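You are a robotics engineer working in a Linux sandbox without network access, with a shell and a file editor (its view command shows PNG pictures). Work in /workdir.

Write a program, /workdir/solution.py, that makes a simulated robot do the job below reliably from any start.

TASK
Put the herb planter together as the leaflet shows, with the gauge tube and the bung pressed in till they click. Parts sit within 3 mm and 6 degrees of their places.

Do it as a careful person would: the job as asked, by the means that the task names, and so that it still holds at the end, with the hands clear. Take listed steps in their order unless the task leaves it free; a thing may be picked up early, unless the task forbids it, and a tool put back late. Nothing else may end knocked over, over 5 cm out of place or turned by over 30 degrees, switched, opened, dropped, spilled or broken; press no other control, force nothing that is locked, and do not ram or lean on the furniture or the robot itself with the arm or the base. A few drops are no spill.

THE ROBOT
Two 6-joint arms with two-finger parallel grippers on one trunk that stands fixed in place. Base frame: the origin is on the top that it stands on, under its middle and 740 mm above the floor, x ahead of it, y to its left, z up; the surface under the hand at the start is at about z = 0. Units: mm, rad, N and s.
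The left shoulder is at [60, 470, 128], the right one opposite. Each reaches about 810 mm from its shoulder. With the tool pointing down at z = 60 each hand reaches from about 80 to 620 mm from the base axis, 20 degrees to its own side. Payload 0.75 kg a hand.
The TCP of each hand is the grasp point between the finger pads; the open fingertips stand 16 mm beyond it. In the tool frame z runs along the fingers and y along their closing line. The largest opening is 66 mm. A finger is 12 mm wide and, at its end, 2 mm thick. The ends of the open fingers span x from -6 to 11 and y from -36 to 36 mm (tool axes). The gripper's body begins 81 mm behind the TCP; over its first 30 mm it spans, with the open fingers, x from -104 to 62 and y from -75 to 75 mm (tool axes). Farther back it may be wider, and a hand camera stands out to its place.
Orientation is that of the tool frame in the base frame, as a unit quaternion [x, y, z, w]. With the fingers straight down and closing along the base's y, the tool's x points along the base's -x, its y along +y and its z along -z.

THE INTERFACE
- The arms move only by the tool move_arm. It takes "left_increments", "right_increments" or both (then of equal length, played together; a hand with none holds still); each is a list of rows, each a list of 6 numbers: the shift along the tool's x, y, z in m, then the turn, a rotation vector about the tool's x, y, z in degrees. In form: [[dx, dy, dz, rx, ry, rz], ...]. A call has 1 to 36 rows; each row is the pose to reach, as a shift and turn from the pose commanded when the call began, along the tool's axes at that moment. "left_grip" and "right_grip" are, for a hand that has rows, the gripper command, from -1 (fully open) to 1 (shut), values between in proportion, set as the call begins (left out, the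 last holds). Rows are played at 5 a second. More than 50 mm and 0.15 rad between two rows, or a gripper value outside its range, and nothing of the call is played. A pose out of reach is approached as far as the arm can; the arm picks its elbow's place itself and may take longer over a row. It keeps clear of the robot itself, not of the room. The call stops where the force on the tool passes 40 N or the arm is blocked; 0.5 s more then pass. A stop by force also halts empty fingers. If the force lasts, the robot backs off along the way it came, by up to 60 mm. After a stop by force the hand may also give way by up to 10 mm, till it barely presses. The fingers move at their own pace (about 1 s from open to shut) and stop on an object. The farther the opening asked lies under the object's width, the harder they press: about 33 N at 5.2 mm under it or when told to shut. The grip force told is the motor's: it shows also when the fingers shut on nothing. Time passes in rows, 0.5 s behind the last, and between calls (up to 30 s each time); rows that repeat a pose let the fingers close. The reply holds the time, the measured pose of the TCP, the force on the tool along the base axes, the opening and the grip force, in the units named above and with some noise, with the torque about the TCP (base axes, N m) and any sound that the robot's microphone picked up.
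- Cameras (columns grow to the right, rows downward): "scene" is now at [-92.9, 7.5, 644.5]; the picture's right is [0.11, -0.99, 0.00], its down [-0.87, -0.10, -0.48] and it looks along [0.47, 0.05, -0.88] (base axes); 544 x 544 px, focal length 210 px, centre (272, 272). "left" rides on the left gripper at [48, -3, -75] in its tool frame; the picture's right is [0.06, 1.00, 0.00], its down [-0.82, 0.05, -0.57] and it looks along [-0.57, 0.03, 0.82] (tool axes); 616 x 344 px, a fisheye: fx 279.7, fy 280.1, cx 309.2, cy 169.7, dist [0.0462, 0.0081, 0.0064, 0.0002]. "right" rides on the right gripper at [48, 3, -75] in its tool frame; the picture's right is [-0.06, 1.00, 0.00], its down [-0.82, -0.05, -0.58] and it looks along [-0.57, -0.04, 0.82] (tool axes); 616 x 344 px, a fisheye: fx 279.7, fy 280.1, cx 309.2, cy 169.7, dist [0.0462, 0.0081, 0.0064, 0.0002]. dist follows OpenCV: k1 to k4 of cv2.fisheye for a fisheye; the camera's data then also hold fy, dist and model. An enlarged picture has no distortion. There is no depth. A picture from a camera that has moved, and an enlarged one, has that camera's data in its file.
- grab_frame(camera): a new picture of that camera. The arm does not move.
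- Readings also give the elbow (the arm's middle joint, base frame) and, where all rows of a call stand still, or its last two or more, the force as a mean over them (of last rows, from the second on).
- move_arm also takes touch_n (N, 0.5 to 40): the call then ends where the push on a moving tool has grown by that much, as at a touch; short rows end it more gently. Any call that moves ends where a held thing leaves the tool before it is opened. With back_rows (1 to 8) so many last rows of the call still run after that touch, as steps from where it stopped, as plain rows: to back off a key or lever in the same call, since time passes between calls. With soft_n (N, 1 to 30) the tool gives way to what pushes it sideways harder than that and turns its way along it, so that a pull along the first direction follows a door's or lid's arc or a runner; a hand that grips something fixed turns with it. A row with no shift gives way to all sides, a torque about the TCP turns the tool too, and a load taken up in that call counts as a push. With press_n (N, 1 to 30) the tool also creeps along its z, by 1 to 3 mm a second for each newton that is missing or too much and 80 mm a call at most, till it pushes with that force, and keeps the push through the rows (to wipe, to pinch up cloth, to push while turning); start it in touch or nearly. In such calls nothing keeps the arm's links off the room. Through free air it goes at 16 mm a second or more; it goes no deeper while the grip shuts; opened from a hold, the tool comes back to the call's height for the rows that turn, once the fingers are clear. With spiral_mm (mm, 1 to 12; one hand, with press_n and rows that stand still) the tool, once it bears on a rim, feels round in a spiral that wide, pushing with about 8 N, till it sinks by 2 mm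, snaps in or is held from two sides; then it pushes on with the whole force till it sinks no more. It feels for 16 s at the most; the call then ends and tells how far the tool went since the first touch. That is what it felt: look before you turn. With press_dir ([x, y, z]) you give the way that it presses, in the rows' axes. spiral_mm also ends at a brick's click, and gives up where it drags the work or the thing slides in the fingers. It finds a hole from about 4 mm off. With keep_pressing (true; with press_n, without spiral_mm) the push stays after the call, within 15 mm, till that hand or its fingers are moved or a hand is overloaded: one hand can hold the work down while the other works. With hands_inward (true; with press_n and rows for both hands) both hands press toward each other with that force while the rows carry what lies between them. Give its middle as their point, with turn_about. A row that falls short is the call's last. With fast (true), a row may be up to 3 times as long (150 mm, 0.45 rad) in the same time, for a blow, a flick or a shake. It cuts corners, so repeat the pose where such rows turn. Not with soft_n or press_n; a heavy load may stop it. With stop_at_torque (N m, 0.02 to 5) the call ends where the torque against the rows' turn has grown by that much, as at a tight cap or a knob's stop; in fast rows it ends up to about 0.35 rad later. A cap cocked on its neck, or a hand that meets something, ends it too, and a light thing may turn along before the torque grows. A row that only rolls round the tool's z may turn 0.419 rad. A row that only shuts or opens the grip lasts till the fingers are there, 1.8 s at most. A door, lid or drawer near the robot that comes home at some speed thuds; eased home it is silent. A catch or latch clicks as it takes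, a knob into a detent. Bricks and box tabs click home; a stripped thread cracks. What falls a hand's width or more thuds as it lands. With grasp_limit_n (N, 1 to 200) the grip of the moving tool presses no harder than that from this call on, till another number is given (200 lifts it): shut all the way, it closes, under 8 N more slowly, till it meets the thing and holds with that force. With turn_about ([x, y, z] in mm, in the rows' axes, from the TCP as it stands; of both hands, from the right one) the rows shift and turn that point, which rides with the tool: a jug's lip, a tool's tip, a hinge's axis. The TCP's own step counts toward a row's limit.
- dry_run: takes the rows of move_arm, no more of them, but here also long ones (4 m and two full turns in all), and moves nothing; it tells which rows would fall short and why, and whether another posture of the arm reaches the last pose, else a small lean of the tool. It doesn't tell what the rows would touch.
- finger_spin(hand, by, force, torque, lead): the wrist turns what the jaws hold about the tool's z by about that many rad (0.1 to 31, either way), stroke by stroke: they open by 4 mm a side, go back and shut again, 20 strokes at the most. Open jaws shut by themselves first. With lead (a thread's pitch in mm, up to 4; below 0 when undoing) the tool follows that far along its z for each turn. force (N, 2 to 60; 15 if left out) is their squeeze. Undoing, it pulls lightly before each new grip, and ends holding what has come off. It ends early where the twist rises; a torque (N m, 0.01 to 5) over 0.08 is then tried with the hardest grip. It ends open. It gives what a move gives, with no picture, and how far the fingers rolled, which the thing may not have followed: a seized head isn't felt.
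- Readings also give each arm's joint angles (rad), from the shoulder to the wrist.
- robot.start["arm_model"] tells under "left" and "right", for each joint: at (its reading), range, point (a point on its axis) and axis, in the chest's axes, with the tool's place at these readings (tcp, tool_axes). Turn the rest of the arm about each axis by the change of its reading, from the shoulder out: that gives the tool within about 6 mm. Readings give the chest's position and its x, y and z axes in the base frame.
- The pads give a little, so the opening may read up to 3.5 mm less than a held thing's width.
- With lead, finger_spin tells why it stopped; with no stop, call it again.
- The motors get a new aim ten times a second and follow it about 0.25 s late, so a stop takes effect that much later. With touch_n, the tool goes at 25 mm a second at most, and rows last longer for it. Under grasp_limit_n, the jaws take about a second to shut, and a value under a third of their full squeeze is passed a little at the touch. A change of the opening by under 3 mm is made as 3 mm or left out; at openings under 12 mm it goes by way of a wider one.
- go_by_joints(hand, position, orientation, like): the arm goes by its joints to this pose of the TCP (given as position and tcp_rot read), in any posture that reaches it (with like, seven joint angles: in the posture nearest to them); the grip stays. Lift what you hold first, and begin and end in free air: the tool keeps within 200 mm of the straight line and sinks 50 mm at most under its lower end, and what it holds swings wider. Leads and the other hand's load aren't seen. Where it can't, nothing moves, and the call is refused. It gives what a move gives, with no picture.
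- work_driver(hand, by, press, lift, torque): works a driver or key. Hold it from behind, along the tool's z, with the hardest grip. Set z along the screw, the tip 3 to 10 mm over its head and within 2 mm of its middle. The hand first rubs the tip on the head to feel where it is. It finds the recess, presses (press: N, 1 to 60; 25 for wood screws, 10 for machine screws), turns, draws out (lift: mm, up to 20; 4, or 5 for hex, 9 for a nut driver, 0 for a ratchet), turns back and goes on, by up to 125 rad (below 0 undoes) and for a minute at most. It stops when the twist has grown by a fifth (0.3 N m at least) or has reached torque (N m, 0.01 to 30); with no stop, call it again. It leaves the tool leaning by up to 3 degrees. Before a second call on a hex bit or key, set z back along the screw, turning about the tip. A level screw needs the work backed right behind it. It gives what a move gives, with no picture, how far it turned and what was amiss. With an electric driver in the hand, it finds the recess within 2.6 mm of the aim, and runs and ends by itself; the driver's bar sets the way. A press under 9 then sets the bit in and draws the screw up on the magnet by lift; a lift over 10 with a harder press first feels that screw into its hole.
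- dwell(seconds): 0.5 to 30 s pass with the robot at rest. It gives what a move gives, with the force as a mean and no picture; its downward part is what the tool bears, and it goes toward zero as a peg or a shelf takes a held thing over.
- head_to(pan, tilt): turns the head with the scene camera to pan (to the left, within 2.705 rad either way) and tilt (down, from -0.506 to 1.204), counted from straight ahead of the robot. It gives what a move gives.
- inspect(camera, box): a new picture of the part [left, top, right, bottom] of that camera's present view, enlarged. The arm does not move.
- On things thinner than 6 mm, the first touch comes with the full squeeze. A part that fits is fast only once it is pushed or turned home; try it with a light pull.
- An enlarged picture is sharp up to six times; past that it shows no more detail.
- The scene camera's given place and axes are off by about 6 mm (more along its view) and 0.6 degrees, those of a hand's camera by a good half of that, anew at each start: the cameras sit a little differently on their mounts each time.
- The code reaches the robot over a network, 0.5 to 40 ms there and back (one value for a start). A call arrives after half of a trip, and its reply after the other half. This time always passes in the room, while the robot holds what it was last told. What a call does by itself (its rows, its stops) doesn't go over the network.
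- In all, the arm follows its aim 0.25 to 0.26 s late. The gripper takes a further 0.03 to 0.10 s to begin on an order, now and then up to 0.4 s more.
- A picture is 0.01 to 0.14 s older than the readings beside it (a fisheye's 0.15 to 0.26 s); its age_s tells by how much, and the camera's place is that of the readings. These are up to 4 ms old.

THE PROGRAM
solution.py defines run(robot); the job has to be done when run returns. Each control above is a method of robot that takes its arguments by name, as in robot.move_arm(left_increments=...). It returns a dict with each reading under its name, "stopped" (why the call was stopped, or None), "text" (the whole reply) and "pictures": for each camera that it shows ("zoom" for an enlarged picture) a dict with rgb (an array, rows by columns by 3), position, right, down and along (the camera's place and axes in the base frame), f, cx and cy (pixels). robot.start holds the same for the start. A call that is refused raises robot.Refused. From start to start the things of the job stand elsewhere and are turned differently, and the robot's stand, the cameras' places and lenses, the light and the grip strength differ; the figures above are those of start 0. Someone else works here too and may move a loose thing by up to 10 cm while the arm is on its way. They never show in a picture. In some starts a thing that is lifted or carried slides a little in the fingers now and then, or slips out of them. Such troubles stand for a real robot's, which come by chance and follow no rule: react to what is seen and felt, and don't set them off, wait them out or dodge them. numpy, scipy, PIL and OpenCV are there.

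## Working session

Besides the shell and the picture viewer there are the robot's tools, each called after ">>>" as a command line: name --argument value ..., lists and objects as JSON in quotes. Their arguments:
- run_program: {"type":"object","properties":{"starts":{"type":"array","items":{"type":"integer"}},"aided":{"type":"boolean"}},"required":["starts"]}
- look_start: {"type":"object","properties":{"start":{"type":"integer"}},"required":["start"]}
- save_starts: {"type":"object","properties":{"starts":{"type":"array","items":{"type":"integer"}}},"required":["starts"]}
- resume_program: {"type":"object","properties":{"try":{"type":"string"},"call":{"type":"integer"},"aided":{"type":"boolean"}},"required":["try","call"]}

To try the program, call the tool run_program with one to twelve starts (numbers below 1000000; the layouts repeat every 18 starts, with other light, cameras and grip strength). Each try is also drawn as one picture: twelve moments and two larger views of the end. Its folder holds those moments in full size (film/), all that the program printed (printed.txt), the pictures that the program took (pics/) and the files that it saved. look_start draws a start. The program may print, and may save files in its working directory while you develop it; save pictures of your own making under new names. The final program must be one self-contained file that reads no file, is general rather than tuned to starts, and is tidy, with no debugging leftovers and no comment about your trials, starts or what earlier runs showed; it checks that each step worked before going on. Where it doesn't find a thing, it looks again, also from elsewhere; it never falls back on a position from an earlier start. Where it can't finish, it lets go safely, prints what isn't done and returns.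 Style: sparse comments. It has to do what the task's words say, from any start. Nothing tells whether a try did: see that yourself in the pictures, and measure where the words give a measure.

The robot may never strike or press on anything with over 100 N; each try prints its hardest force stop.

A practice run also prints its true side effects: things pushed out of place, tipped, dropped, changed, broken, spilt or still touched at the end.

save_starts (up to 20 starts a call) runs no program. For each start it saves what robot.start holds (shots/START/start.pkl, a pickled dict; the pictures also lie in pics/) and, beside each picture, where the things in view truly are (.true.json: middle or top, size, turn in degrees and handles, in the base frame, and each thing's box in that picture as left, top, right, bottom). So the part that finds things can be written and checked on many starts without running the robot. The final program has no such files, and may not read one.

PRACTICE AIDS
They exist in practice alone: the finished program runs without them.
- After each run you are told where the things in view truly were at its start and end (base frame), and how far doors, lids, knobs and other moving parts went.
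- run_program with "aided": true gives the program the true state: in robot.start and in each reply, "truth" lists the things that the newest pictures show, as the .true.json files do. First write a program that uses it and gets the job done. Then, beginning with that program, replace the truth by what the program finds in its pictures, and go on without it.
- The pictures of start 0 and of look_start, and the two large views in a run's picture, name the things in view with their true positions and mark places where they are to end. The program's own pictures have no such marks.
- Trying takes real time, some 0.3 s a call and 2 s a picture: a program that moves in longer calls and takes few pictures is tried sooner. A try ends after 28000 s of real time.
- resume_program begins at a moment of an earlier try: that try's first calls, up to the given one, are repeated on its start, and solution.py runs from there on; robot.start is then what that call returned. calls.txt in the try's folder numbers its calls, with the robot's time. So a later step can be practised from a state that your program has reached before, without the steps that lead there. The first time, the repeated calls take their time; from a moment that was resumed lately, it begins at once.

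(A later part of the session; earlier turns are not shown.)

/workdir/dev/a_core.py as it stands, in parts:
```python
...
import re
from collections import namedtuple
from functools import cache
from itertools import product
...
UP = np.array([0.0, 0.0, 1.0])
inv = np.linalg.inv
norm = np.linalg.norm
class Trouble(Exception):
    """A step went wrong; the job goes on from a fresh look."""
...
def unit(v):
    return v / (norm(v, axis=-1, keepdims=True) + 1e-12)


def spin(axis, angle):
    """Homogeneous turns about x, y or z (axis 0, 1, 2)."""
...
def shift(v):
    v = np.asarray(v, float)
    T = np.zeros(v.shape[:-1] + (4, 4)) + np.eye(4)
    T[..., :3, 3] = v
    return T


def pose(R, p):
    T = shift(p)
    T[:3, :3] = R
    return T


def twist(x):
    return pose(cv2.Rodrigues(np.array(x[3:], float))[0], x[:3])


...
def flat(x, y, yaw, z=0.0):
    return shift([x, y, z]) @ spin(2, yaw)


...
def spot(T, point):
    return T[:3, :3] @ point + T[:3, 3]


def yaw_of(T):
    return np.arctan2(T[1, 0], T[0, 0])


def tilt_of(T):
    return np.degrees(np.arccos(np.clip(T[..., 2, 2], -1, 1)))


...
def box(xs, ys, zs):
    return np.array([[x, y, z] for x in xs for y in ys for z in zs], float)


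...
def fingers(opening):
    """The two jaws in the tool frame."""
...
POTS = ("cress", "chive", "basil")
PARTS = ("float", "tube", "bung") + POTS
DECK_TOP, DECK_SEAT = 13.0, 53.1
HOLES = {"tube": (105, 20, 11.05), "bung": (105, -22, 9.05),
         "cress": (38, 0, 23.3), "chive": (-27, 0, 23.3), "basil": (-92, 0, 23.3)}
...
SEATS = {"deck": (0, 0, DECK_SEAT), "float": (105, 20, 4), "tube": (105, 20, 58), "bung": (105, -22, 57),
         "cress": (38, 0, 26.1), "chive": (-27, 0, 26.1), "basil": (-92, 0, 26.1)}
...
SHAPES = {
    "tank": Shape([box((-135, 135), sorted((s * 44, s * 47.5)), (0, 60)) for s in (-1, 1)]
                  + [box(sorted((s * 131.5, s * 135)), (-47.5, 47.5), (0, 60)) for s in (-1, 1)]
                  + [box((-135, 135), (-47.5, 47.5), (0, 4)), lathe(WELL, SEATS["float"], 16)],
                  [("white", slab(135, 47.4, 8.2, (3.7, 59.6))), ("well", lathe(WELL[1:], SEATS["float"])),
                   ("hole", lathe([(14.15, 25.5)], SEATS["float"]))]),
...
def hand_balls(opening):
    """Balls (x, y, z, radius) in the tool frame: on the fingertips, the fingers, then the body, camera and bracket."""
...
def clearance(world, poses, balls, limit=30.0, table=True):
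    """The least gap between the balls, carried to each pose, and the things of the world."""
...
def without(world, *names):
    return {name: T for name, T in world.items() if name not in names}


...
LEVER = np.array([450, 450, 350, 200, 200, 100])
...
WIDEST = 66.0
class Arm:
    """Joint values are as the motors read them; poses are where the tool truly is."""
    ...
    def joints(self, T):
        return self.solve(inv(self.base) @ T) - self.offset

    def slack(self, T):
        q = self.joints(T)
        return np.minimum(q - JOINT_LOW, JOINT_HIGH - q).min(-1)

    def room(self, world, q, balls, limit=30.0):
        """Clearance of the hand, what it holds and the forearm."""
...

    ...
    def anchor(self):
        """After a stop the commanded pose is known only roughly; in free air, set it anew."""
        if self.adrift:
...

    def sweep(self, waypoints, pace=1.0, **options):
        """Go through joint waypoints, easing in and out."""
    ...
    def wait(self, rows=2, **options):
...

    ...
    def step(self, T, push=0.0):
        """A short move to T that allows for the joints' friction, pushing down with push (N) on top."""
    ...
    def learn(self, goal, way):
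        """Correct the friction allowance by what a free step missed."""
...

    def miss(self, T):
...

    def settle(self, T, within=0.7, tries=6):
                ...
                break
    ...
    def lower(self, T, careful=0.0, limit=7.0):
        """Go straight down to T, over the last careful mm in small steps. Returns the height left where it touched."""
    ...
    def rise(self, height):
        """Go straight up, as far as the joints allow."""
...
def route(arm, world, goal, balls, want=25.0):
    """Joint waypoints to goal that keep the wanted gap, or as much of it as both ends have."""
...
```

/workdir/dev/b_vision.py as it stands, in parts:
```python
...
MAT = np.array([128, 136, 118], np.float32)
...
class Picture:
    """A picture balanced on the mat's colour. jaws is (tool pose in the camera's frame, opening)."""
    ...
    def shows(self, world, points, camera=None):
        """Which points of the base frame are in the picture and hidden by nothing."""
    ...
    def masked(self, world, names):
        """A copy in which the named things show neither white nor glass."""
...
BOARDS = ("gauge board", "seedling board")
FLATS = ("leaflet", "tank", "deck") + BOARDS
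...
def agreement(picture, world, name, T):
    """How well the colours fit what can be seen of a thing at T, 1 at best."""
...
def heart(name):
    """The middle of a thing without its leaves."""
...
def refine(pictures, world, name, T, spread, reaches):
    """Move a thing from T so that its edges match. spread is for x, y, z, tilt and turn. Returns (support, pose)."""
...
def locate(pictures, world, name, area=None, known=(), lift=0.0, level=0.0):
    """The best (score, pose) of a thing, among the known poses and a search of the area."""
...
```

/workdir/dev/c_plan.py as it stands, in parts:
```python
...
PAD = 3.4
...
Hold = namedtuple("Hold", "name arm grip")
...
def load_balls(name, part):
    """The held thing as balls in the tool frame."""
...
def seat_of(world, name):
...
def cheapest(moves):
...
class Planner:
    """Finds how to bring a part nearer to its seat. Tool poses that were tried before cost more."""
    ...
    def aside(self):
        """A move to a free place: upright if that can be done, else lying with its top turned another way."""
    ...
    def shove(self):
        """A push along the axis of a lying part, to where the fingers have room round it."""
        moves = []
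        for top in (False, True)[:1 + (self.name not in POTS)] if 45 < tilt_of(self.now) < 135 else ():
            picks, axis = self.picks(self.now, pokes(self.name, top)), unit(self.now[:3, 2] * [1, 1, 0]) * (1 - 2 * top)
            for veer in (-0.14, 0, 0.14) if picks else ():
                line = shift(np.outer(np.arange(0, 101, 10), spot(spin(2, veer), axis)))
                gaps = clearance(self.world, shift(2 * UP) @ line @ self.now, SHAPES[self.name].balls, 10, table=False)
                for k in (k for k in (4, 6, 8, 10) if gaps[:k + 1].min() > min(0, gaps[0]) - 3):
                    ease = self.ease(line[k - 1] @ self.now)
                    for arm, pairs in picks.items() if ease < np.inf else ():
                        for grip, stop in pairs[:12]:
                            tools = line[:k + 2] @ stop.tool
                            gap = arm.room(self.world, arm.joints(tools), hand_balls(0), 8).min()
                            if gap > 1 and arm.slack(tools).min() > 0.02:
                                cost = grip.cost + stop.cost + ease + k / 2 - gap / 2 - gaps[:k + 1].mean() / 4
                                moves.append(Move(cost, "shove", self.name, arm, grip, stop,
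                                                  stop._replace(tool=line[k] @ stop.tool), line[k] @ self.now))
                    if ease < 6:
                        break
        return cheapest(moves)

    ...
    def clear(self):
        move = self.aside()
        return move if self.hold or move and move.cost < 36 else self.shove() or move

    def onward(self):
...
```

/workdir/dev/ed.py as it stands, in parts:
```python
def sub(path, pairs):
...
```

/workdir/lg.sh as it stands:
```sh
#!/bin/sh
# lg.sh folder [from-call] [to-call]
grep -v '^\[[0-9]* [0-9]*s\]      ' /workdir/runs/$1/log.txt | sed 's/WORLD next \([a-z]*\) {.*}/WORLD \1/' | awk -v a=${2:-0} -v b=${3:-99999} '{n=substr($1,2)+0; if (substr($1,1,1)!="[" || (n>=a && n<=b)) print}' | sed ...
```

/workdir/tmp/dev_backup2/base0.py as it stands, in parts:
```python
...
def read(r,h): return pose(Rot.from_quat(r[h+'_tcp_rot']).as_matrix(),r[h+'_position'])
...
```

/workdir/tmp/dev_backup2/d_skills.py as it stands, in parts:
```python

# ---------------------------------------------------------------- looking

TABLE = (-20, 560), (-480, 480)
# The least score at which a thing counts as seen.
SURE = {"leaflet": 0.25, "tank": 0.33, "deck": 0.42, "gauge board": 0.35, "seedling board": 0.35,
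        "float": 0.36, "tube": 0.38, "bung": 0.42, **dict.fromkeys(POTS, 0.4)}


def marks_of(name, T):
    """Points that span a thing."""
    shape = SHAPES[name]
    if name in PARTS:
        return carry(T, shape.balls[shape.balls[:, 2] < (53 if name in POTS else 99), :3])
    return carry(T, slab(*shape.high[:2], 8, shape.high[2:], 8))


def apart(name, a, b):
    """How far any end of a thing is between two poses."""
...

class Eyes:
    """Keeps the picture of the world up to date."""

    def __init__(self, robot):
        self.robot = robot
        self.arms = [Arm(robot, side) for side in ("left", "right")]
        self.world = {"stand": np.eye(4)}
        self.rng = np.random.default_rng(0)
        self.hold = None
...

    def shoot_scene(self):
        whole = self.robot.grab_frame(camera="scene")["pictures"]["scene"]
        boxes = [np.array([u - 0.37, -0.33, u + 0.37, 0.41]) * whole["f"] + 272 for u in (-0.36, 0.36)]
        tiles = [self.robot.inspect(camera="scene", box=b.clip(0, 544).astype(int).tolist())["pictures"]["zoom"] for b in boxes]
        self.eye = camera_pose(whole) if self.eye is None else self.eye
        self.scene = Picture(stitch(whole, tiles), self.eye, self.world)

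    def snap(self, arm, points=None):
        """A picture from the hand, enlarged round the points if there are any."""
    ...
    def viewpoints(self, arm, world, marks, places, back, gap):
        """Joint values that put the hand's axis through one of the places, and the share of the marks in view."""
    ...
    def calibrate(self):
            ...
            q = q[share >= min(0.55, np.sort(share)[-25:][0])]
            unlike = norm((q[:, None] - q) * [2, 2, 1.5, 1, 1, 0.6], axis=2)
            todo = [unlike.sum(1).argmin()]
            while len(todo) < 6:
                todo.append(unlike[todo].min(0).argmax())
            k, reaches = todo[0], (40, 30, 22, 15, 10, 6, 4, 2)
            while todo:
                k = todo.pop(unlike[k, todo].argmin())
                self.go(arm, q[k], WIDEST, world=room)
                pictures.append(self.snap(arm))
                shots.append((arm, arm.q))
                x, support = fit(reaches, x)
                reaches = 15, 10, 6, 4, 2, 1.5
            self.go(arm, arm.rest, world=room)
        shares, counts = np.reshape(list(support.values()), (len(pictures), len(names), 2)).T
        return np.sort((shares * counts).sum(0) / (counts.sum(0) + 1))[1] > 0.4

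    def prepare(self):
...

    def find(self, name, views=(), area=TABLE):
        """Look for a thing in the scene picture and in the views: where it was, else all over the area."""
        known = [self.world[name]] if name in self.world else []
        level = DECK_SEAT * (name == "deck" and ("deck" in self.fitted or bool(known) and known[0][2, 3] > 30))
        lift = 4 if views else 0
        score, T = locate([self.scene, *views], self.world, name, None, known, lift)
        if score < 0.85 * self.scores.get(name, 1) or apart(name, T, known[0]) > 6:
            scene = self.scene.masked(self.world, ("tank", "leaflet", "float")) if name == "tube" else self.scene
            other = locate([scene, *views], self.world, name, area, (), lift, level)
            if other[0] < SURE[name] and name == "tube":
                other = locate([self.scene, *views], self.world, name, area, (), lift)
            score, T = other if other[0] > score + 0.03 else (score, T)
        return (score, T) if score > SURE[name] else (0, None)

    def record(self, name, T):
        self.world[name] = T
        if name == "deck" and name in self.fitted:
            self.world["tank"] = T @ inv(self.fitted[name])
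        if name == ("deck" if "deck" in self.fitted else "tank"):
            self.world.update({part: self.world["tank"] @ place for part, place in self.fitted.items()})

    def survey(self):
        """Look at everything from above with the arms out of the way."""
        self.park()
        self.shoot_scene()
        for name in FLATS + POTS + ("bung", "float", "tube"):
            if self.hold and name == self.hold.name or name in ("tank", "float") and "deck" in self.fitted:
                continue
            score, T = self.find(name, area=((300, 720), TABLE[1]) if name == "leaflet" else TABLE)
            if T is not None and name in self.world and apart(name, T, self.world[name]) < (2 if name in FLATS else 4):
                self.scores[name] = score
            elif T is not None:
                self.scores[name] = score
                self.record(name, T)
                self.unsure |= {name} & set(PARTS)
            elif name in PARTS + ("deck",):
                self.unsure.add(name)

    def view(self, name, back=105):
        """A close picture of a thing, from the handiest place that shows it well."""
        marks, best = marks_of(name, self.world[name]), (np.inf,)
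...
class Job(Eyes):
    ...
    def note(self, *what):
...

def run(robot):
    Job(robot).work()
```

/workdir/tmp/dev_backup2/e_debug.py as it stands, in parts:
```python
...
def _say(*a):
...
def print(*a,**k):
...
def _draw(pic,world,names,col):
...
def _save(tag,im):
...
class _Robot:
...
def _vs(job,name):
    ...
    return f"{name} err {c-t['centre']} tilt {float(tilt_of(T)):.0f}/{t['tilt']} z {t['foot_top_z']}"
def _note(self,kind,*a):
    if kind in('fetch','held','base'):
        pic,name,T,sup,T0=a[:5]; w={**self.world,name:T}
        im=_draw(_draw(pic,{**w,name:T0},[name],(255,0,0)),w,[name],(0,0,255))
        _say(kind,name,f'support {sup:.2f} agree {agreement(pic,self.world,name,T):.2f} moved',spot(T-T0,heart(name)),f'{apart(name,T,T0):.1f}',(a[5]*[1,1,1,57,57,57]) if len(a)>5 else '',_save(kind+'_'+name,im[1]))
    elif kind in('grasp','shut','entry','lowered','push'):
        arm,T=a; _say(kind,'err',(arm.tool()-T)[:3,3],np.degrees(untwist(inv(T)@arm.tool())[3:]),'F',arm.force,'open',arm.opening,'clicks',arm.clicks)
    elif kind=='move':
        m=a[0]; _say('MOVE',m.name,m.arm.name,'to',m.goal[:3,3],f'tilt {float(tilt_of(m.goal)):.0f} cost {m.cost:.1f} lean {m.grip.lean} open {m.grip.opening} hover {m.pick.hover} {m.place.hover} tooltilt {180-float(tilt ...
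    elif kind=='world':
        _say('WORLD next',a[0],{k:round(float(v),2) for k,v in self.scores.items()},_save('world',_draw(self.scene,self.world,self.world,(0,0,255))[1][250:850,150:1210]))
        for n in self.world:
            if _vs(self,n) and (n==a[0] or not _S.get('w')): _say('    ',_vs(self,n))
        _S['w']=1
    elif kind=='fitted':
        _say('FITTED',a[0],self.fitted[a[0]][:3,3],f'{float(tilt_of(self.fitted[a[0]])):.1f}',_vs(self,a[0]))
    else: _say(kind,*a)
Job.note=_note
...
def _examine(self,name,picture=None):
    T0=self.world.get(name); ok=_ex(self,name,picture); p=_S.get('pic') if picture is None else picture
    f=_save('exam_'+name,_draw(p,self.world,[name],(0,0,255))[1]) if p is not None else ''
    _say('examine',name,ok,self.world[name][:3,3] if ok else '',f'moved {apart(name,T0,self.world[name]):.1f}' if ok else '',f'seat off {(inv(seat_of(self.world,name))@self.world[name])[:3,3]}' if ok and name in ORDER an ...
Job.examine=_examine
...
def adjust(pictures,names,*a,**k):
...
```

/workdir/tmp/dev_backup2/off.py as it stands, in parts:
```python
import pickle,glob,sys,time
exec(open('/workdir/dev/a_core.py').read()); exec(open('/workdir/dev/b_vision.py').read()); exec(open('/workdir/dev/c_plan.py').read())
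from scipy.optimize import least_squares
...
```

```bash
cd /workdir && python3 - <<'EOF'
exec(open('/workdir/dev/ed.py').read())
sub('/workdir/dev/c_plan.py',[
("""        move = self.aside()
        return move if self.hold or move and move.cost < 36 else self.shove() or move
""","""        move = self.aside()
        return move if self.hold or move and move.cost < 18 else cheapest([move, self.shove()])
"""),
("cost = grip.cost + stop.cost + ease + k / 2 - gap / 2","cost = 9 + grip.cost + stop.cost + ease + k / 2 - gap / 2"),
])
s=open('/workdir/dev/d_skills.py').read()
keep=lambda a,b: s[s.index(a):s.index(b)]
new='''

# ---------------------------------------------------------------- looking

TABLE = (-20, 560), (-480, 480)
ORDER = ("float", "deck", "tube", "bung") + POTS
# The least score at which a thing counts as seen.
SURE = {"leaflet": 0.25, "tank": 0.33, "deck": 0.42, "gauge board": 0.35, "seedling board": 0.35,
        "float": 0.36, "tube": 0.38, "bung": 0.42, **dict.fromkeys(POTS, 0.4)}


'''+keep('def marks_of','class Eyes')+'''def around(point, reach):
    return [(centre - reach, centre + reach) for centre in point[:2]]


class Eyes:
    """Keeps the picture of the world up to date."""

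    def __init__(self, robot):
        self.robot = robot
        self.arms = [Arm(robot, side) for side in ("left", "right")]
        self.world = {"stand": np.eye(4)}
        self.rng = np.random.default_rng(0)
        self.hold = self.scene = self.eye = None
        self.fitted, self.unsure, self.scores = set(), set(), {}
        self.lenses = {arm: Picture(robot.start["pictures"][arm.name], arm.tool() @ arm.mount, self.world,
                                    jaws=(inv(arm.mount), WIDEST)) for arm in self.arms}

    def loaded(self, arm):
        return bool(self.hold) and self.hold.arm is arm

    def travel(self, arm, q, opening=None, want=25.0, world=None):
        world, balls, pace = world or self.world, hand_balls(max(arm.opening, opening or 0)), 1.0
        if self.loaded(arm):
            world, pace = without(world, self.hold.name), 0.6
            balls = np.r_[balls, load_balls(self.hold.name, self.hold.grip.part)]
        if norm((q - arm.q) * LEVER) > 20:
            arm.sweep(route(arm, world, q, balls, want), pace, opening=opening)
        if opening is not None and abs(opening - arm.opening) > 3:
            arm.wait(5, opening=opening)

    def retire(self, arm):
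        """Take an arm out of the way; with a load it stays low."""
        if not self.loaded(arm):
            self.travel(arm, arm.rest, want=35.0)
            arm.anchor()
            return
        name, _, grip = self.hold
        places = box((210, 270, 330), arm.side * np.array([340, 400]), (110, 150, 190))
        tools = (shift(places)[:, None] @ spin(2, np.arange(12) * np.pi / 6) @ pose(arm.tool()[:3, :3], 0 * UP)).reshape(-1, 4, 4)
        q, balls = arm.joints(tools), np.r_[hand_balls(arm.opening), load_balls(name, grip.part)]
        cost = (norm((q - arm.q) * LEVER, axis=1) / 10 + tools[:, 2, 3] / 5 + 1000 * (arm.slack(tools) < 0.02)
                - 3 * arm.room(without(self.world, name), q, balls, 35))
        self.travel(arm, q[cost.argmin()])

    def go(self, arm, q, opening=None):
        for other in self.arms:
            if other is not arm:
                self.retire(other)
        self.travel(arm, q, opening)

    def park(self):
        for arm in self.arms:
            self.retire(arm)

'''+keep('    def shoot_scene','    def find(self').replace('self.go(arm, q[k], WIDEST, world=room)','self.travel(arm, q[k], WIDEST, world=room)').replace('self.go(arm, arm.rest, world=room)','self.travel(arm, arm.rest, world=room)')+'''    def find(self, name, views=(), area=TABLE):
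        """Look for a thing in the scene picture and in the views: where it was, else all over the area."""
        known = [self.world[name]] if name in self.world else []
        fixed = name in FLATS and (name != "deck" or name in self.fitted)
        lift = 4 if views and not fixed else 0
        score, T = locate([self.scene, *views], self.world, name, None, known, lift)
        if score < 0.85 * self.scores.get(name, 1) or apart(name, T, known[0]) > 6:
            scenes = [self.scene.masked(self.world, ("tank", "leaflet", "float"))] * (name == "tube") + [self.scene]
            levels = [0] if name != "deck" else [DECK_SEAT] if fixed else [0, 57]
            for scene, level in product(scenes, levels):
                other = locate([scene, *views], self.world, name, area, (), lift, level)
                score, T = other if other[0] > score + 0.03 else (score, T)
                if name == "tube" and other[0] > SURE[name]:
                    break
        self.note("find", name, score, T, views)
        return (score, T) if score > SURE[name] else (0, None)

    def record(self, name, T):
        """Note a thing's pose; what is fitted together moves as one."""
        if name == ("deck" if "deck" in self.fitted else "tank"):
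            change = T @ inv(self.world[name])
            self.world.update({part: change @ self.world[part] for part in self.fitted | {"tank"}})
        self.world[name] = T

    def survey(self, last=None):
        """Look at everything from above with the arms out of the way, and closely at what has changed."""
        picture = self.view(last) if last in self.unsure and last in self.world and not self.hold else None
        self.park()
        self.shoot_scene()
        hidden = {"tank", "float"} | self.fitted & {"tube", "bung"} if "deck" in self.fitted else set()
        if self.hold:
            hidden |= {self.hold.name} | self.fitted - {"deck"}
        for name in FLATS + POTS + ("bung", "float", "tube"):
            if name in hidden or name == last and picture and self.examine(name, picture):
                continue
            score, T = self.find(name, area=((300, 720), TABLE[1]) if name == "leaflet" else TABLE)
            leeway = 2 if name in FLATS else 10 if name in self.fitted else 4
            if T is not None:
                self.scores[name] = score
                if name in self.world and apart(name, T, self.world[name]) < leeway:
                    continue
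                self.record(name, T)
            self.unsure |= {name} - {"leaflet", *BOARDS}
            self.fitted -= {name} - {"deck"}
        for name in ("tank", *ORDER):
            if name in self.unsure - hidden and not self.hold and not self.examine(name):
                self.seek(name)

    def look_at(self, marks, back, name=None):
        """Put a hand's camera at the handiest place that shows the marks well. Returns the arm, or None."""
        middle, choices = marks.mean(0), []
        for arm in self.arms:
            q, share = self.viewpoints(arm, self.world, marks, [middle], back, 35)
            cameras = arm.tool(q) @ arm.mount
            alike = unit(cameras[:, :3, 3] - middle) @ unit(self.eye[:3, 3] - middle)
            cost = norm((q - arm.q) * LEVER, axis=1) / 400 + 4 * (1 - share) + 10 * (alike - 0.8).clip(0)
            for k in np.argsort(cost)[:12]:
                shown = self.lenses[arm].shows(without(self.world, name), marks, cameras[k]).mean()
                choices.append((cost[k] + 6 * (1 - shown), arm, q[k]))
        if not choices:
            return None
        _, arm, q = min(choices, key=lambda choice: choice[0])
        self.go(arm, q, WIDEST)
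        return arm

    def view(self, name):
        marks = marks_of(name, self.world[name])
        arm = self.look_at(marks, 105, name)
        return arm and self.snap(arm, marks if name in PARTS else None)

    def examine(self, name, picture=None):
        """Settle where a thing is with a second view. Returns whether it was seen."""
        if name not in self.world:
            return False
        picture = picture or self.view(name)
        before = self.scores.pop(name, None)
        score, T = self.find(name, [picture] if picture else [], around(spot(self.world[name], heart(name)), 70))
        if T is None:
            return False
        self.scores[name] = before or score
        self.record(name, T)
        self.unsure.discard(name)
        return True

    def seek(self, name):
        """Search the table from the hands for a thing that the head doesn't see, beginning where it was last."""
        last = self.world[name][:3, 3] if name in self.world else self.world["tank"][:3, 3]
        places = box((110, 330), (-420, -210, 0, 210, 420), [20])
        for place in [last * [1, 1, 0] + 20 * UP, *sorted(places, key=lambda place: norm(place - last))]:
            arm = self.look_at(place + box((-90, 0, 90), (-90, 0, 90), [0]), 170, name)
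            level = DECK_SEAT * (name in self.fitted)
            score, T = locate([self.snap(arm)], self.world, name, around(place, 190), (), 2, level) if arm else (0, None)
            self.note("seek", name, place, score, T)
            if score > SURE[name]:
                self.record(name, T)
                if self.examine(name):
                    return
        if name in PARTS:
            self.world.pop(name, None)


# ---------------------------------------------------------------- the job

SQUEEZE = {"float": 20, "deck": 200, "tube": 200, "bung": 200, **dict.fromkeys(POTS, 16)}
# Heights above its seat: from where a part is lined up, where it meets the rim of its hole, and below which it is in.
ENTRY = {"float": (70, 22, 6), "deck": (70, 8, 3.5), "tube": (44, 9.5, 5.5), "bung": (22, 10, 7.3),
         **dict.fromkeys(POTS, (52, 41, 4))}
# Offsets (along and across the camera's view) at which a part feels for its hole.
TAPS = [(0, 0), (1.3, 0), (-1.3, 0), (0, 1.3), (0, -1.3), (2.6, 0), (-2.6, 0), (0, 0),
        (1.6, 1.6), (-1.6, 1.6), (-1.6, -1.6), (1.6, -1.6)]


def squared(name, part, grip):
    """A held part's pose in the tool frame after the flat jaws have lined it up."""
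    centre = spot(inv(grip.part), np.array([PAD, 0, 8])) * (1 if name == "deck" else UP)
    lean = np.arctan2(part[0, 2], part[2, 2]) - np.arctan2(grip.part[0, 2], grip.part[2, 2])
    return shift(spot(part, centre) * [1, 0, 1]) @ spin(1, lean) @ pose(grip.part[:3, :3], 0 * UP) @ shift(-centre)


class Job(Eyes):
    def __init__(self, robot):
        super().__init__(robot)
        self.tried, self.failures, self.alarms = [], Counter(), {}
        self.last = None

    def doubt(self, name, support, T):
        """Raise Trouble unless a close look bears out where a thing should be. Returns its pose."""
        old = self.world[name]
        if support > 0.4 and apart(name, T, old) < 6:
            return T
        if name in self.alarms and apart(name, self.alarms.pop(name), old) < 3:
            return old
        self.alarms[name] = old
        self.unsure.add(name)
        raise Trouble(f"the {name} is not where it was")

    def approach(self, move):
        """Bring the fingers to a part, guided by a picture from just above it. Returns the tool's pose there."""
        arm, name, grip, tool = move.arm, move.name, move.grip, move.pick.tool
        above, T = shift(move.pick.hover * UP) @ tool, self.world[name]
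        wide = clearance(self.world, above, hand_balls(WIDEST), 15) > 12
        self.go(arm, arm.joints(above), WIDEST if wide else max(grip.opening, 20))
        picture = self.snap(arm, marks_of(name, T) if name in PARTS else None)
        support, seen = refine([picture], self.world, name, T, (3, 0.5, 0.01, 0.04 if name in PARTS else 0.02), (5, 3, 2, 1.5, 1.5))
        self.note("fetch", picture, name, seen, support, T)
        if name in PARTS and agreement(picture, self.world, name, seen) < 0.2:
            support = 0
        self.world[name] = seen = self.doubt(name, support, seen)
        tool = shift(spot(seen - T, inv(grip.part)[:3, 3])) @ tool if name in PARTS else seen @ inv(T) @ tool
        self.tried.append(tool)
        self.unsure.add(name)
        self.last = name
        arm.wait(5, opening=grip.opening)
        if arm.lower(shift(UP) @ tool, 6) is not None and arm.miss(tool) > 3.5:
            raise Trouble(f"the fingers met something on the way to the {name}")
        arm.settle(tool)
        self.note("grasp", arm, tool)
        return tool

    def fetch(self, move):
        arm, name, grip = move.arm, move.name, move.grip
        tool = self.approach(move)
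        arm.wait(8, opening=0, grasp_limit_n=SQUEEZE[name])
        self.note("shut", arm, tool)
        self.hold = Hold(name, arm, grip._replace(part=squared(name, inv(arm.tool()) @ self.world[name], grip)))
        if not -5 < arm.opening - grip.width < 2.5:
            self.let_go(move.pick.hover)
            raise Trouble(f"the fingers missed the {name}")
        arm.rise(move.pick.hover)

    def shove(self, move):
        arm, tool = move.arm, self.approach(move)
        way, free = (move.place.tool - move.pick.tool)[:3, 3], arm.force
        for length in np.arange(5, norm(way) + 6, 5):
            arm.learn(*arm.step(shift(length * unit(way)) @ tool))
            self.note("shoved", arm, shift(length * unit(way)) @ tool)
            if norm(arm.force - free) > 20:
                break
        self.world[move.name] = shift((length - 5) * unit(way)) @ self.world[move.name]
        arm.settle(shift(-12 * unit(way)) @ arm.tool(), 2)
        arm.rise(move.pick.hover)

    def push_home(self, arm, tool, pushes):
        """Push down ever harder till it clicks; tool is where the hand stands when the part is home."""
        clicks = arm.clicks
        with suppress(Trouble):
            for push in pushes:
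                height = (arm.tool() - tool)[2, 3]
                if arm.clicks > clicks or height < -6:
                    break
                arm.step(shift(height * UP) @ tool, push)
                self.note("push", arm, tool)
        arm.step(arm.tool())

    def press(self, move):
        arm, name, clicks = move.arm, move.name, move.arm.clicks
        tool = self.approach(move)
        tool = shift(((self.world[name] - move.goal)[2, 3] + 5) * -UP) @ tool
        arm.lower(shift(-3 * UP) @ tool, 20)
        self.note("lowered", arm, tool)
        self.push_home(arm, tool, (10, 18, 24, 29, 33, 37, 41, 46, 52, 60))
        if arm.clicks > clicks or self.failures[name, "press"] and (arm.tool() - tool)[2, 3] < 1.5:
            self.finish(name)
        arm.rise(move.pick.hover)
        if name not in self.fitted:
            raise Trouble(f"the {name} did not click")

    def finish(self, name):
        self.world[name] = seat_of(self.world, name)
        self.fitted.add(name)
        self.unsure.discard(name)
        self.note("fitted", name)

    def let_go(self, height):
        name, arm, grip = self.hold
        self.world[name], self.hold, self.last = arm.tool() @ grip.part, None, name
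        self.unsure.add(name)
        arm.wait(5, opening=grip.opening)
        arm.rise(height)

    def check_hold(self):
        name, arm, grip = self.hold
        self.world[name] = arm.tool() @ grip.part
        if arm.opening < grip.width - 6:
            self.hold = self.last = None
            self.unsure.add(name)
            raise Trouble(f"the {name} slipped out of the fingers")

    def sight(self, goal):
        """See how the part lies in the fingers. Returns the picture."""
        self.check_hold()
        name, arm, grip = self.hold
        picture = self.snap(arm, np.r_[marks_of(name, self.world[name]), marks_of(name, goal)[:8]] if name in PARTS else None)
        tool, pads = picture.pose @ inv(arm.mount), shift([PAD, 0, 8])

        def model(x):
            return [picture.pose], {**self.world, name: tool @ pads @ twist(x) @ inv(pads) @ grip.part}

        spread = (1, 0.3, 2, 0.01, 0.06, 0.01) if name == "deck" else (3, 0.3, 3, 0.005, 0.1, 0.005)
        best, x = 0.3, np.zeros(6)
        for sunk, lean in (0, 0), (6, 0), (12, 0), (0, 0.2), (0, -0.2):
            fit, support = adjust([picture], [name], model, spread, (5, 3, 2, 1.5, 1), np.r_[-sunk * tool[2, :3], 0, lean, 0])
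            if support[0, name][0] > best + 0.1:
                best, x = support[0, name][0], fit
            if best > 0.75:
                break
        slid = apart(name, model(x)[1][name], tool @ grip.part)
        self.world[name] = model(x * np.interp(slid, (1.5, 3), (0.5, 1)))[1][name]
        self.note("held", picture, name, self.world[name], best, tool @ grip.part, x)
        self.hold = Hold(name, arm, grip._replace(part=inv(tool) @ self.world[name]))
        if slid > 7:
            raise Trouble(f"the {name} slid in the fingers")
        return picture

    def sight_seat(self, picture):
        """Make sure of the held part's seat, and return it."""
        name = self.hold.name
        base = "deck" if name in HOLES else "tank"
        T = self.world[base]
        if name == "deck":
            self.shoot_scene()
            fits = [refine([self.scene], self.world, base, T @ flat(x, 0, 0), (5, 0, 0, 0.02), (10, 6, 4, 3))
                    for x in (0, *range(-96, 97, 16))]
            support, seen = max(fits, key=lambda fit: fit[0] + 0.04 * (fit is fits[0]))
            self.note("base", self.scene, base, seen, support, T)
            self.doubt(base, support + 0.1, seen)
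            return seat_of(self.world, name) if apart(base, seen, T) < 2.5 else seen @ shift(SEATS[name])
        support, seen = refine([picture], self.world, base, T, (2, 0.2, 0, 0.002), (4, 3, 2, 1.5))
        self.note("base", picture, base, seen, support, T)
        return seat_of({**self.world, base: self.doubt(base, support, seen)}, name)

    def hover(self, move, height):
        """Carry the held part over its goal and down to this height. Returns the turn of the part about its axis."""
        arm, roll = move.arm, inv(move.goal) @ move.place.tool @ move.grip.part
        tool = move.goal @ roll @ inv(self.hold.grip.part)
        self.go(arm, arm.joints(shift(move.place.hover * UP) @ tool))
        self.check_hold()
        if height < move.place.hover:
            arm.lower(shift(height * UP) @ tool)
        return roll

    def put(self, move):
        arm, roll = move.arm, self.hover(move, 16)
        self.sight(move.goal)
        tool = move.goal @ roll @ inv(self.hold.grip.part)
        self.tried.append(tool)
        arm.settle(shift(8 * UP) @ tool, 1.2)
        arm.lower(shift(-6 * UP) @ tool, 20)
        self.note("lowered", arm, tool)
        self.let_go(move.place.hover)

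    def feel(self, arm, name, tool):
        """Lower the held part at one offset after another. Returns the tool's pose once the part has gone in."""
        _, rim, inside = ENTRY[name]
        along = unit(tool[:3, 0] * [1, 1, 0])
        highest = -np.inf
        for a, b in TAPS[:1 if name in POTS else None]:
            goal = shift(a * along + b * np.cross(UP, along)) @ tool
            above = shift((max(rim, highest) + 3.5) * UP) @ goal
            if highest > -np.inf or arm.lower(shift(UP) @ above) is None:
                arm.settle(above, 0.5)
            self.note("entry", arm, above)
            arm.lower(shift(-5 * UP) @ goal, 18 if name in POTS else rim + 10)
            self.note("lowered", arm, tool)
            self.check_hold()
            height = (arm.tool() - tool)[2, 3]
            if height < max(inside, min(highest, rim + 8) - 2.3):
                return goal
            highest = max(highest, height)
            if highest > rim + 12:
                break
        return None

    def fit(self, move):
        arm, name = move.arm, move.name
        roll, clicks = self.hover(move, ENTRY[name][0]), arm.clicks
        picture = self.sight(move.goal)
        tool = self.sight_seat(picture) @ roll @ inv(self.hold.grip.part)
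        self.tried.append(tool)
        arm.settle(shift((arm.tool() - tool)[2, 3] * UP) @ tool, 1.2, 3)
        inside = self.feel(arm, name, tool)
        if inside is None and name not in POTS and (name != "deck" or (arm.tool() - tool)[2, 3] > 12):
            self.unsure.add("deck" if name in HOLES else "tank")
            self.failures[name, "hole"] += 1
            raise Trouble(f"the {name} did not find its place")
        if name in ("tube", "bung") and arm.clicks == clicks:
            self.push_home(arm, inside, (8, 14, 19, 23, 26, 29, 32))
        snapped = name in ("tube", "bung") and arm.clicks > clicks
        try:
            self.let_go(move.place.hover)
        finally:
            if snapped:
                self.finish(name)

    def off_seat(self, name):
        """How far a part is beside and above its seat, and its tilt."""
        T = inv(seat_of(self.world, name)) @ self.world[name]
        if name == "deck":
            return apart(name, flat(*T[:2, 3], yaw_of(T)), np.eye(4)), T[2, 3], tilt_of(T)
        return norm(spot(T, heart(name))[:2]), T[2, 3], tilt_of(T)

    def next_part(self):
        """The first part that isn't in its place."""
        for name in ORDER:
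            if name in self.fitted:
                continue
            if name in ("tube", "bung") or name in self.unsure or name not in self.world:
                return name
            self.note("offseat", name)
            if not np.less(self.off_seat(name), {"float": (7, 7, 10), "deck": (3.5, 3.5, 2)}.get(name, (4, 3, 5))).all():
                return name
            if name == "deck":
                self.world["tank"] = flat(*self.world[name][:2, 3], yaw_of(self.world[name]))
            self.finish(name)
        return None

    def neighbours(self, name):
        """The loose parts by their gap to this one, as it lies now and on its way into its seat."""
        others = [other for other in PARTS if other in self.world and other not in self.fitted | {name}]
        poses = [seat_of(self.world, name), *(shift(z * UP) @ self.world[name] for z in (16, 32) if name == "deck")]
        poses += [shift(z * UP) @ poses[0] for z in ((-40, -20) if name == "deck" else (20, 40))]
        return sorted((min(clearance({name: T}, self.world[other], SHAPES[other].balls, 100, table=False) for T in poses), other)
                      for other in others)

    def choose(self, name):
        """The next move for this part, or for one that is in its way."""
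        def planner(name):
            return Planner(self.arms, self.world, name, self.tried, self.hold)

        if self.hold:
            again = name == "deck" or not self.failures.pop((name, "hole"), 0)
            return planner(name).onward() if again and name == self.next_part() else planner(name).aside()
        if name in ("tube", "bung") and np.less(self.off_seat(name), (3.5, 8, 7)).all() and self.failures[name, "press"] < 3:
            return planner(name).press()
        near = self.neighbours(name)
        move = None if near and near[0][0] < -1 else planner(name).onward()
        for gap, other in near:
            if not move and gap < 100:
                move = planner(other).clear()
        return move

    def recover(self):
        """After a step that went wrong: see what is still held, and back away from the work."""
        for arm in self.arms:
            with suppress(Trouble):
                if self.loaded(arm):
                    arm.wait(4)
                    self.check_hold()
            with suppress(Trouble):
                if arm.room(self.world, arm.q, hand_balls(arm.opening)) < 15:
                    arm.rise(40)

    def advance(self):
        """Take one step. Returns whether there is more to do."""
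        last, self.last = self.last, None
        self.survey(last)
        name = self.hold.name if self.hold else self.next_part()
        if name is None:
            return False
        self.failures[name, "steps"] += 1
        if self.failures[name, "steps"] > 12 or self.failures[name, "lost"] > 1:
            return False
        self.note("world", name)
        if name not in self.world or name in self.unsure and not self.hold:
            self.failures[name, "lost"] += 1
            raise Trouble(f"the {name} is nowhere to be seen")
        move = self.choose(name)
        if move is None:
            self.unsure.add(name)
            self.failures[name, "steps"] += 3
            raise Trouble(f"there is no way to move the {name}")
        self.note("move", move)
        if move.kind in ("fit", "put") and not self.hold:
            self.fetch(move)
        try:
            getattr(self, move.kind)(move)
        except Trouble:
            self.failures[name, move.kind] += 1
            raise
        return True

    def work(self):
        self.prepare()
        for _ in range(70):
            try:
                if not self.advance():
                    return
            except (Trouble, self.robot.Refused) as trouble:
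                print(trouble)
                self.recover()

    def wind_up(self):
        """Set down whatever is held and take the hands away."""
        with suppress(Trouble):
            if self.hold:
                arm = self.hold.arm
                self.check_hold()
                arm.lower(shift(-self.world[self.hold.name][2, 3] * UP) @ arm.tool(), 40)
                self.let_go(50)
        with suppress(Trouble):
            self.park()


def run(robot):
    job = Job(robot)
    try:
        job.work()
    except Trouble as trouble:
        print(trouble)
    finally:
        job.wind_up()
    left = [name for name in ORDER if name not in job.fitted]
    print("not done: " + ", ".join(left) if left else "the planter is put together")
'''
open('/workdir/dev/d_skills.py','w').write(new)
sub('/workdir/dev/a_core.py',[("from collections import namedtuple\n","from collections import Counter, namedtuple\nfrom contextlib import suppress\n")])
sub('/workdir/dev/e_debug.py',[
("""        _say(kind,name,f'support""","""        _dump(kind,pic,self.world,name,T0,T)
        _say(kind,name,f'support"""),
("'push'):","'push','shoved'):"),
("_say('MOVE',m.name,","_say('MOVE',m.kind,m.name,"),
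("""        _say('FITTED',a[0],self.fitted[a[0]][:3,3],f'{float(tilt_of(self.fitted[a[0]])):.1f}',_vs(self,a[0]))
""","""        _say('FITTED',a[0],_vs(self,a[0]))
    elif kind=='offseat':
        o=np.array(self.off_seat(a[0]))
        if o[0]<30: _say('offseat',a[0],o)
    elif kind=='find':
        name,score,T,views=a; T0=self.world.get(name)
        if views: _dump('exam',views[0],self.world,name,T0,T)
        if T is None or score<SURE[name]+0.1 or T0 is not None and apart(name,T,T0)>4: _say('find',name,f'{score:.2f}',len(views),'' if T is None else T[:3,3],'' if T is None or T0 is None else f'moved {apart(name,T,T0):.1f} tilt {float(tilt_of(T)):.0f}')
    elif kind=='seek':
        _say('seek',a[0],a[1],f'{a[2]:.2f}','' if a[3] is None else a[3][:3,3],_save('seek',_draw(_S['pic'],{**self.world,**({a[0]:a[3]} if a[3] is not None else {})},[a[0]],(0,0,255))[1]))
"""),
("""    elif kind=='world':
""","""    elif kind=='world':
        _dump('world',self.scene,self.world,a[0],None,None)
"""),
("def _note(self","""def _dump(kind,pic,world,name,T0,T):
    d={'rgb':cv2.imencode('.jpg',pic.rgb,[cv2.IMWRITE_JPEG_QUALITY,96])[1],'f':float(pic.focal[0]),'fy':float(pic.focal[1]),'cx':pic.centre[0]+0.5,'cy':pic.centre[1]+0.5,'dist':pic.bend}
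    with open('dump.pkl','ab') as f: _pickle.dump(dict(kind=kind,data=d,pose=pic.pose,mat=pic.mat,jaws=getattr(pic,'_j',None),world=dict(world),name=name,T0=T0,T=T,call=_S['calls'],truth=dict(_S['truth'])),f)
_pi=Picture.__init__
def _pinit(self,data,pose,world,mat=MAT,jaws=None): _pi(self,data,pose,world,mat,jaws); self._j=jaws
Picture.__init__=_pinit
def _note(self"""),
("""f'seat off {(inv(seat_of(self.world,name))@self.world[name])[:3,3]}' if ok and name in ORDER and apart(name,self.world[name],seat_of(self.world,name))<30 else '',""",""),
("""def run(robot):
    t=_time.process_time()
    try: Job(_Robot(robot)).work()
""","""_run=run
def run(robot):
    t=_time.process_time()
    try: _run(_Robot(robot))
"""),
])
EOF
./build.sh dev/e_debug.py && python3 -m pyflakes solution.py 2>/dev/null | head
```

```text
 1739 10835 88764 solution.py
```

>>> run_program --starts '[41,40,45,42]' --aided true

```text
start 41: the program ran to its end; ended at 991 s after 757 calls; force stops 0; side effects: none; picture: runs/016_start41/film.png
truly, at the start (base frame, mm): planter tank middle [203.0, -17.0, 30.0], turned -82.0 degrees; planter deck middle [346.0, -39.0, 7.0], turned -84.0 degrees; basil seedling middle [317.0, 180.0, 62.0], turned -46.0 degrees; chive seedling middle [395.0, 211.0, 62.0], turned 90.0 degrees; cress seedling middle [236.0, 224.0, 62.0], turned 93.0 degrees; level float middle [380.0, -244.0, 63.0], turned -69.0 degrees; gauge tube middle [224.0, -191.0, 13.0], turned -84.0 degrees; filler bung middle [172.0, -243.0, 12.0], turned 91.0 degrees; seedling board middle [285.0, 190.0, 9.0], turned -90.0 degrees; gauge board middle [295.0, -238.0, 9.0], turned -86.0 degrees; planter leaflet middle [569.0, -41.0, 133.0], turned -92.0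 degrees
truly, at the end (base frame, mm): planter tank middle [203.0, -18.0, 30.0], turned -83.0 degrees; planter deck middle [204.0, -18.0, 60.0], turned -83.0 degrees; basil seedling middle [192.0, 72.0, 70.0], turned -56.0 degrees; chive seedling middle [200.0, 8.0, 70.0], turned 33.0 degrees; cress seedling middle [209.0, -57.0, 70.0], turned 150.0 degrees; level float middle [237.0, -120.0, 49.0], turned 167.0 degrees; gauge tube middle [237.0, -120.0, 91.0], turned 144.0 degrees; filler bung middle [195.0, -125.0, 69.0], turned -57.0 degrees; gauge board middle [295.0, -238.0, 9.0], turned -86.0 degrees; seedling board middle [285.0, 190.0, 9.0], turned -90.0 degrees
the tank is not where it was
the planter is put together

start 40: the program ran to its end; ended at 914 s after 650 calls; force stops 0; side effects: planter deck on the floor; picture: runs/016_start40/film.png
truly, at the start (base frame, mm): planter tank middle [113.0, 70.0, 30.0], turned -89.0 degrees; planter deck middle [260.0, 70.0, 7.0], turned -90.0 degrees; basil seedling middle [177.0, 325.0, 62.0], turned 14.0 degrees; chive seedling middle [262.0, 157.0, 32.0], turned -179.0 degrees; cress seedling middle [286.0, 331.0, 62.0], turned -118.0 degrees; level float middle [305.0, -137.0, 45.0], turned -16.0 degrees; gauge tube middle [214.0, -87.0, 13.0], turned -111.0 degrees; filler bung middle [224.0, -195.0, 12.0], turned 105.0 degrees; seedling board middle [185.0, 290.0, 9.0], turned -90.0 degrees; planter leaflet middle [460.0, 94.0, 133.0], turned -85.0 degrees; gauge board middle [185.0, -145.0, 9.0], turned -90.0 degrees
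truly, at the end (base frame, mm): planter tank middle [112.0, 69.0, 30.0], turned -89.0 degrees; planter deck middle [174.0, -715.0, -733.0], turned -3.0 degrees; basil seedling middle [177.0, 325.0, 62.0], turned 14.0 degrees; chive seedling middle [376.0, -208.0, 44.0], turned 31.0 degrees; cress seedling middle [286.0, 331.0, 62.0], turned -118.0 degrees; level float middle [132.0, -36.0, 49.0], turned -178.0 degrees; gauge tube middle [214.0, -87.0, 13.0], turned -111.0 degrees; filler bung middle [224.0, -195.0, 12.0], turned 105.0 degrees; seedling board middle [185.0, 290.0, 9.0], turned -90.0 degrees; gauge board middle [185.0, -145.0, 9.0], turned -90.0 degrees
the deck is nowhere to be seen
the deck is nowhere to be seen
not done: deck, tube, bung, cress, chive, basil

start 45: the program ran to its end; ended at 1017 s after 759 calls; force stops 0; side effects: none; picture: runs/016_start45/film.png
truly, at the start (base frame, mm): planter tank middle [217.0, -29.0, 30.0], turned -89.0 degrees; planter deck middle [377.0, -31.0, 7.0], turned -89.0 degrees; basil seedling middle [321.0, 156.0, 62.0], turned -20.0 degrees; chive seedling middle [407.0, 312.0, 27.0], turned 71.0 degrees; cress seedling middle [226.0, 171.0, 62.0], turned 53.0 degrees; level float middle [363.0, -157.0, 16.0], turned 3.0 degrees; gauge tube middle [198.0, -180.0, 13.0], turned 91.0 degrees; filler bung middle [215.0, -245.0, 21.0], turned -90.0 degrees; seedling board middle [283.0, 190.0, 9.0], turned -102.0 degrees; gauge board middle [285.0, -245.0, 9.0], turned -90.0 degrees; planter leaflet middle [562.0, 48.0, 133.0], turned -89.0 degrees
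truly, at the end (base frame, mm): planter tank middle [218.0, -29.0, 30.0], turned -89.0 degrees; planter deck middle [218.0, -29.0, 60.0], turned -89.0 degrees; basil seedling middle [217.0, 63.0, 70.0], turned 47.0 degrees; chive seedling middle [218.0, -3.0, 70.0], turned -136.0 degrees; cress seedling middle [219.0, -67.0, 70.0], turned -75.0 degrees; level float middle [241.0, -134.0, 49.0], turned 73.0 degrees; gauge tube middle [241.0, -134.0, 91.0], turned 50.0 degrees; filler bung middle [199.0, -135.0, 69.0], turned -2.0 degrees; gauge board middle [285.0, -245.0, 9.0], turned -90.0 degrees; seedling board middle [283.0, 190.0, 9.0], turned -102.0 degrees
the planter is put together

start 42: the program ran to its end; ended at 973 s after 696 calls; force stops 0; side effects: none; picture: runs/016_start42/film.png
truly, at the start (base frame, mm): planter tank middle [130.0, -85.0, 30.0], turned -93.0 degrees; planter deck middle [257.0, -74.0, 7.0], turned -88.0 degrees; basil seedling middle [149.0, 103.0, 62.0], turned 110.0 degrees; chive seedling middle [268.0, 140.0, 62.0], turned -90.0 degrees; cress seedling middle [94.0, 230.0, 27.0], turned -41.0 degrees; level float middle [265.0, -201.0, 16.0], turned -138.0 degrees; gauge tube middle [185.0, -295.0, 43.0], turned -90.0 degrees; filler bung middle [58.0, -306.0, 13.0], turned 94.0 degrees; planter leaflet middle [434.0, -67.0, 133.0], turned -87.0 degrees; seedling board middle [185.0, 140.0, 9.0], turned -90.0 degrees; gauge board middle [185.0, -295.0, 9.0], turned -90.0 degrees
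truly, at the end (base frame, mm): planter tank middle [130.0, -86.0, 30.0], turned -93.0 degrees; planter deck middle [130.0, -86.0, 60.0], turned -93.0 degrees; basil seedling middle [134.0, 5.0, 70.0], turned -151.0 degrees; chive seedling middle [131.0, -60.0, 70.0], turned 3.0 degrees; cress seedling middle [127.0, -125.0, 70.0], turned 48.0 degrees; level float middle [144.0, -191.0, 49.0], turned 82.0 degrees; gauge tube middle [144.0, -192.0, 91.0], turned -158.0 degrees; filler bung middle [102.0, -190.0, 69.0], turned 17.0 degrees; gauge board middle [185.0, -295.0, 9.0], turned -90.0 degrees; seedling board middle [185.0, 140.0, 9.0], turned -90.0 degrees
the bung is not where it was
the planter is put together
```

```bash
cd /workdir && ./lg.sh 016_start40 0 9999 190 | grep -v '^\[' -v | head -90
```

```text
 [[-0. -0. -0.2 0.6 0.8 0.1 -0.9 -0.4 -0.4 -0.3 -1.1 -0.3 -1.4 -0.3 -1.1 0.8 0.4]
 [ 0.2 -0.2 -0.8 -0.5 -0.7 0.1 0.9 -0.8 -0.3 0.4 0.3 -0.4 -0.6 0.3 0.5 0.1 0.2]] [-4.3 -2.5 2.1 -0.7 0.4 0. ]
```

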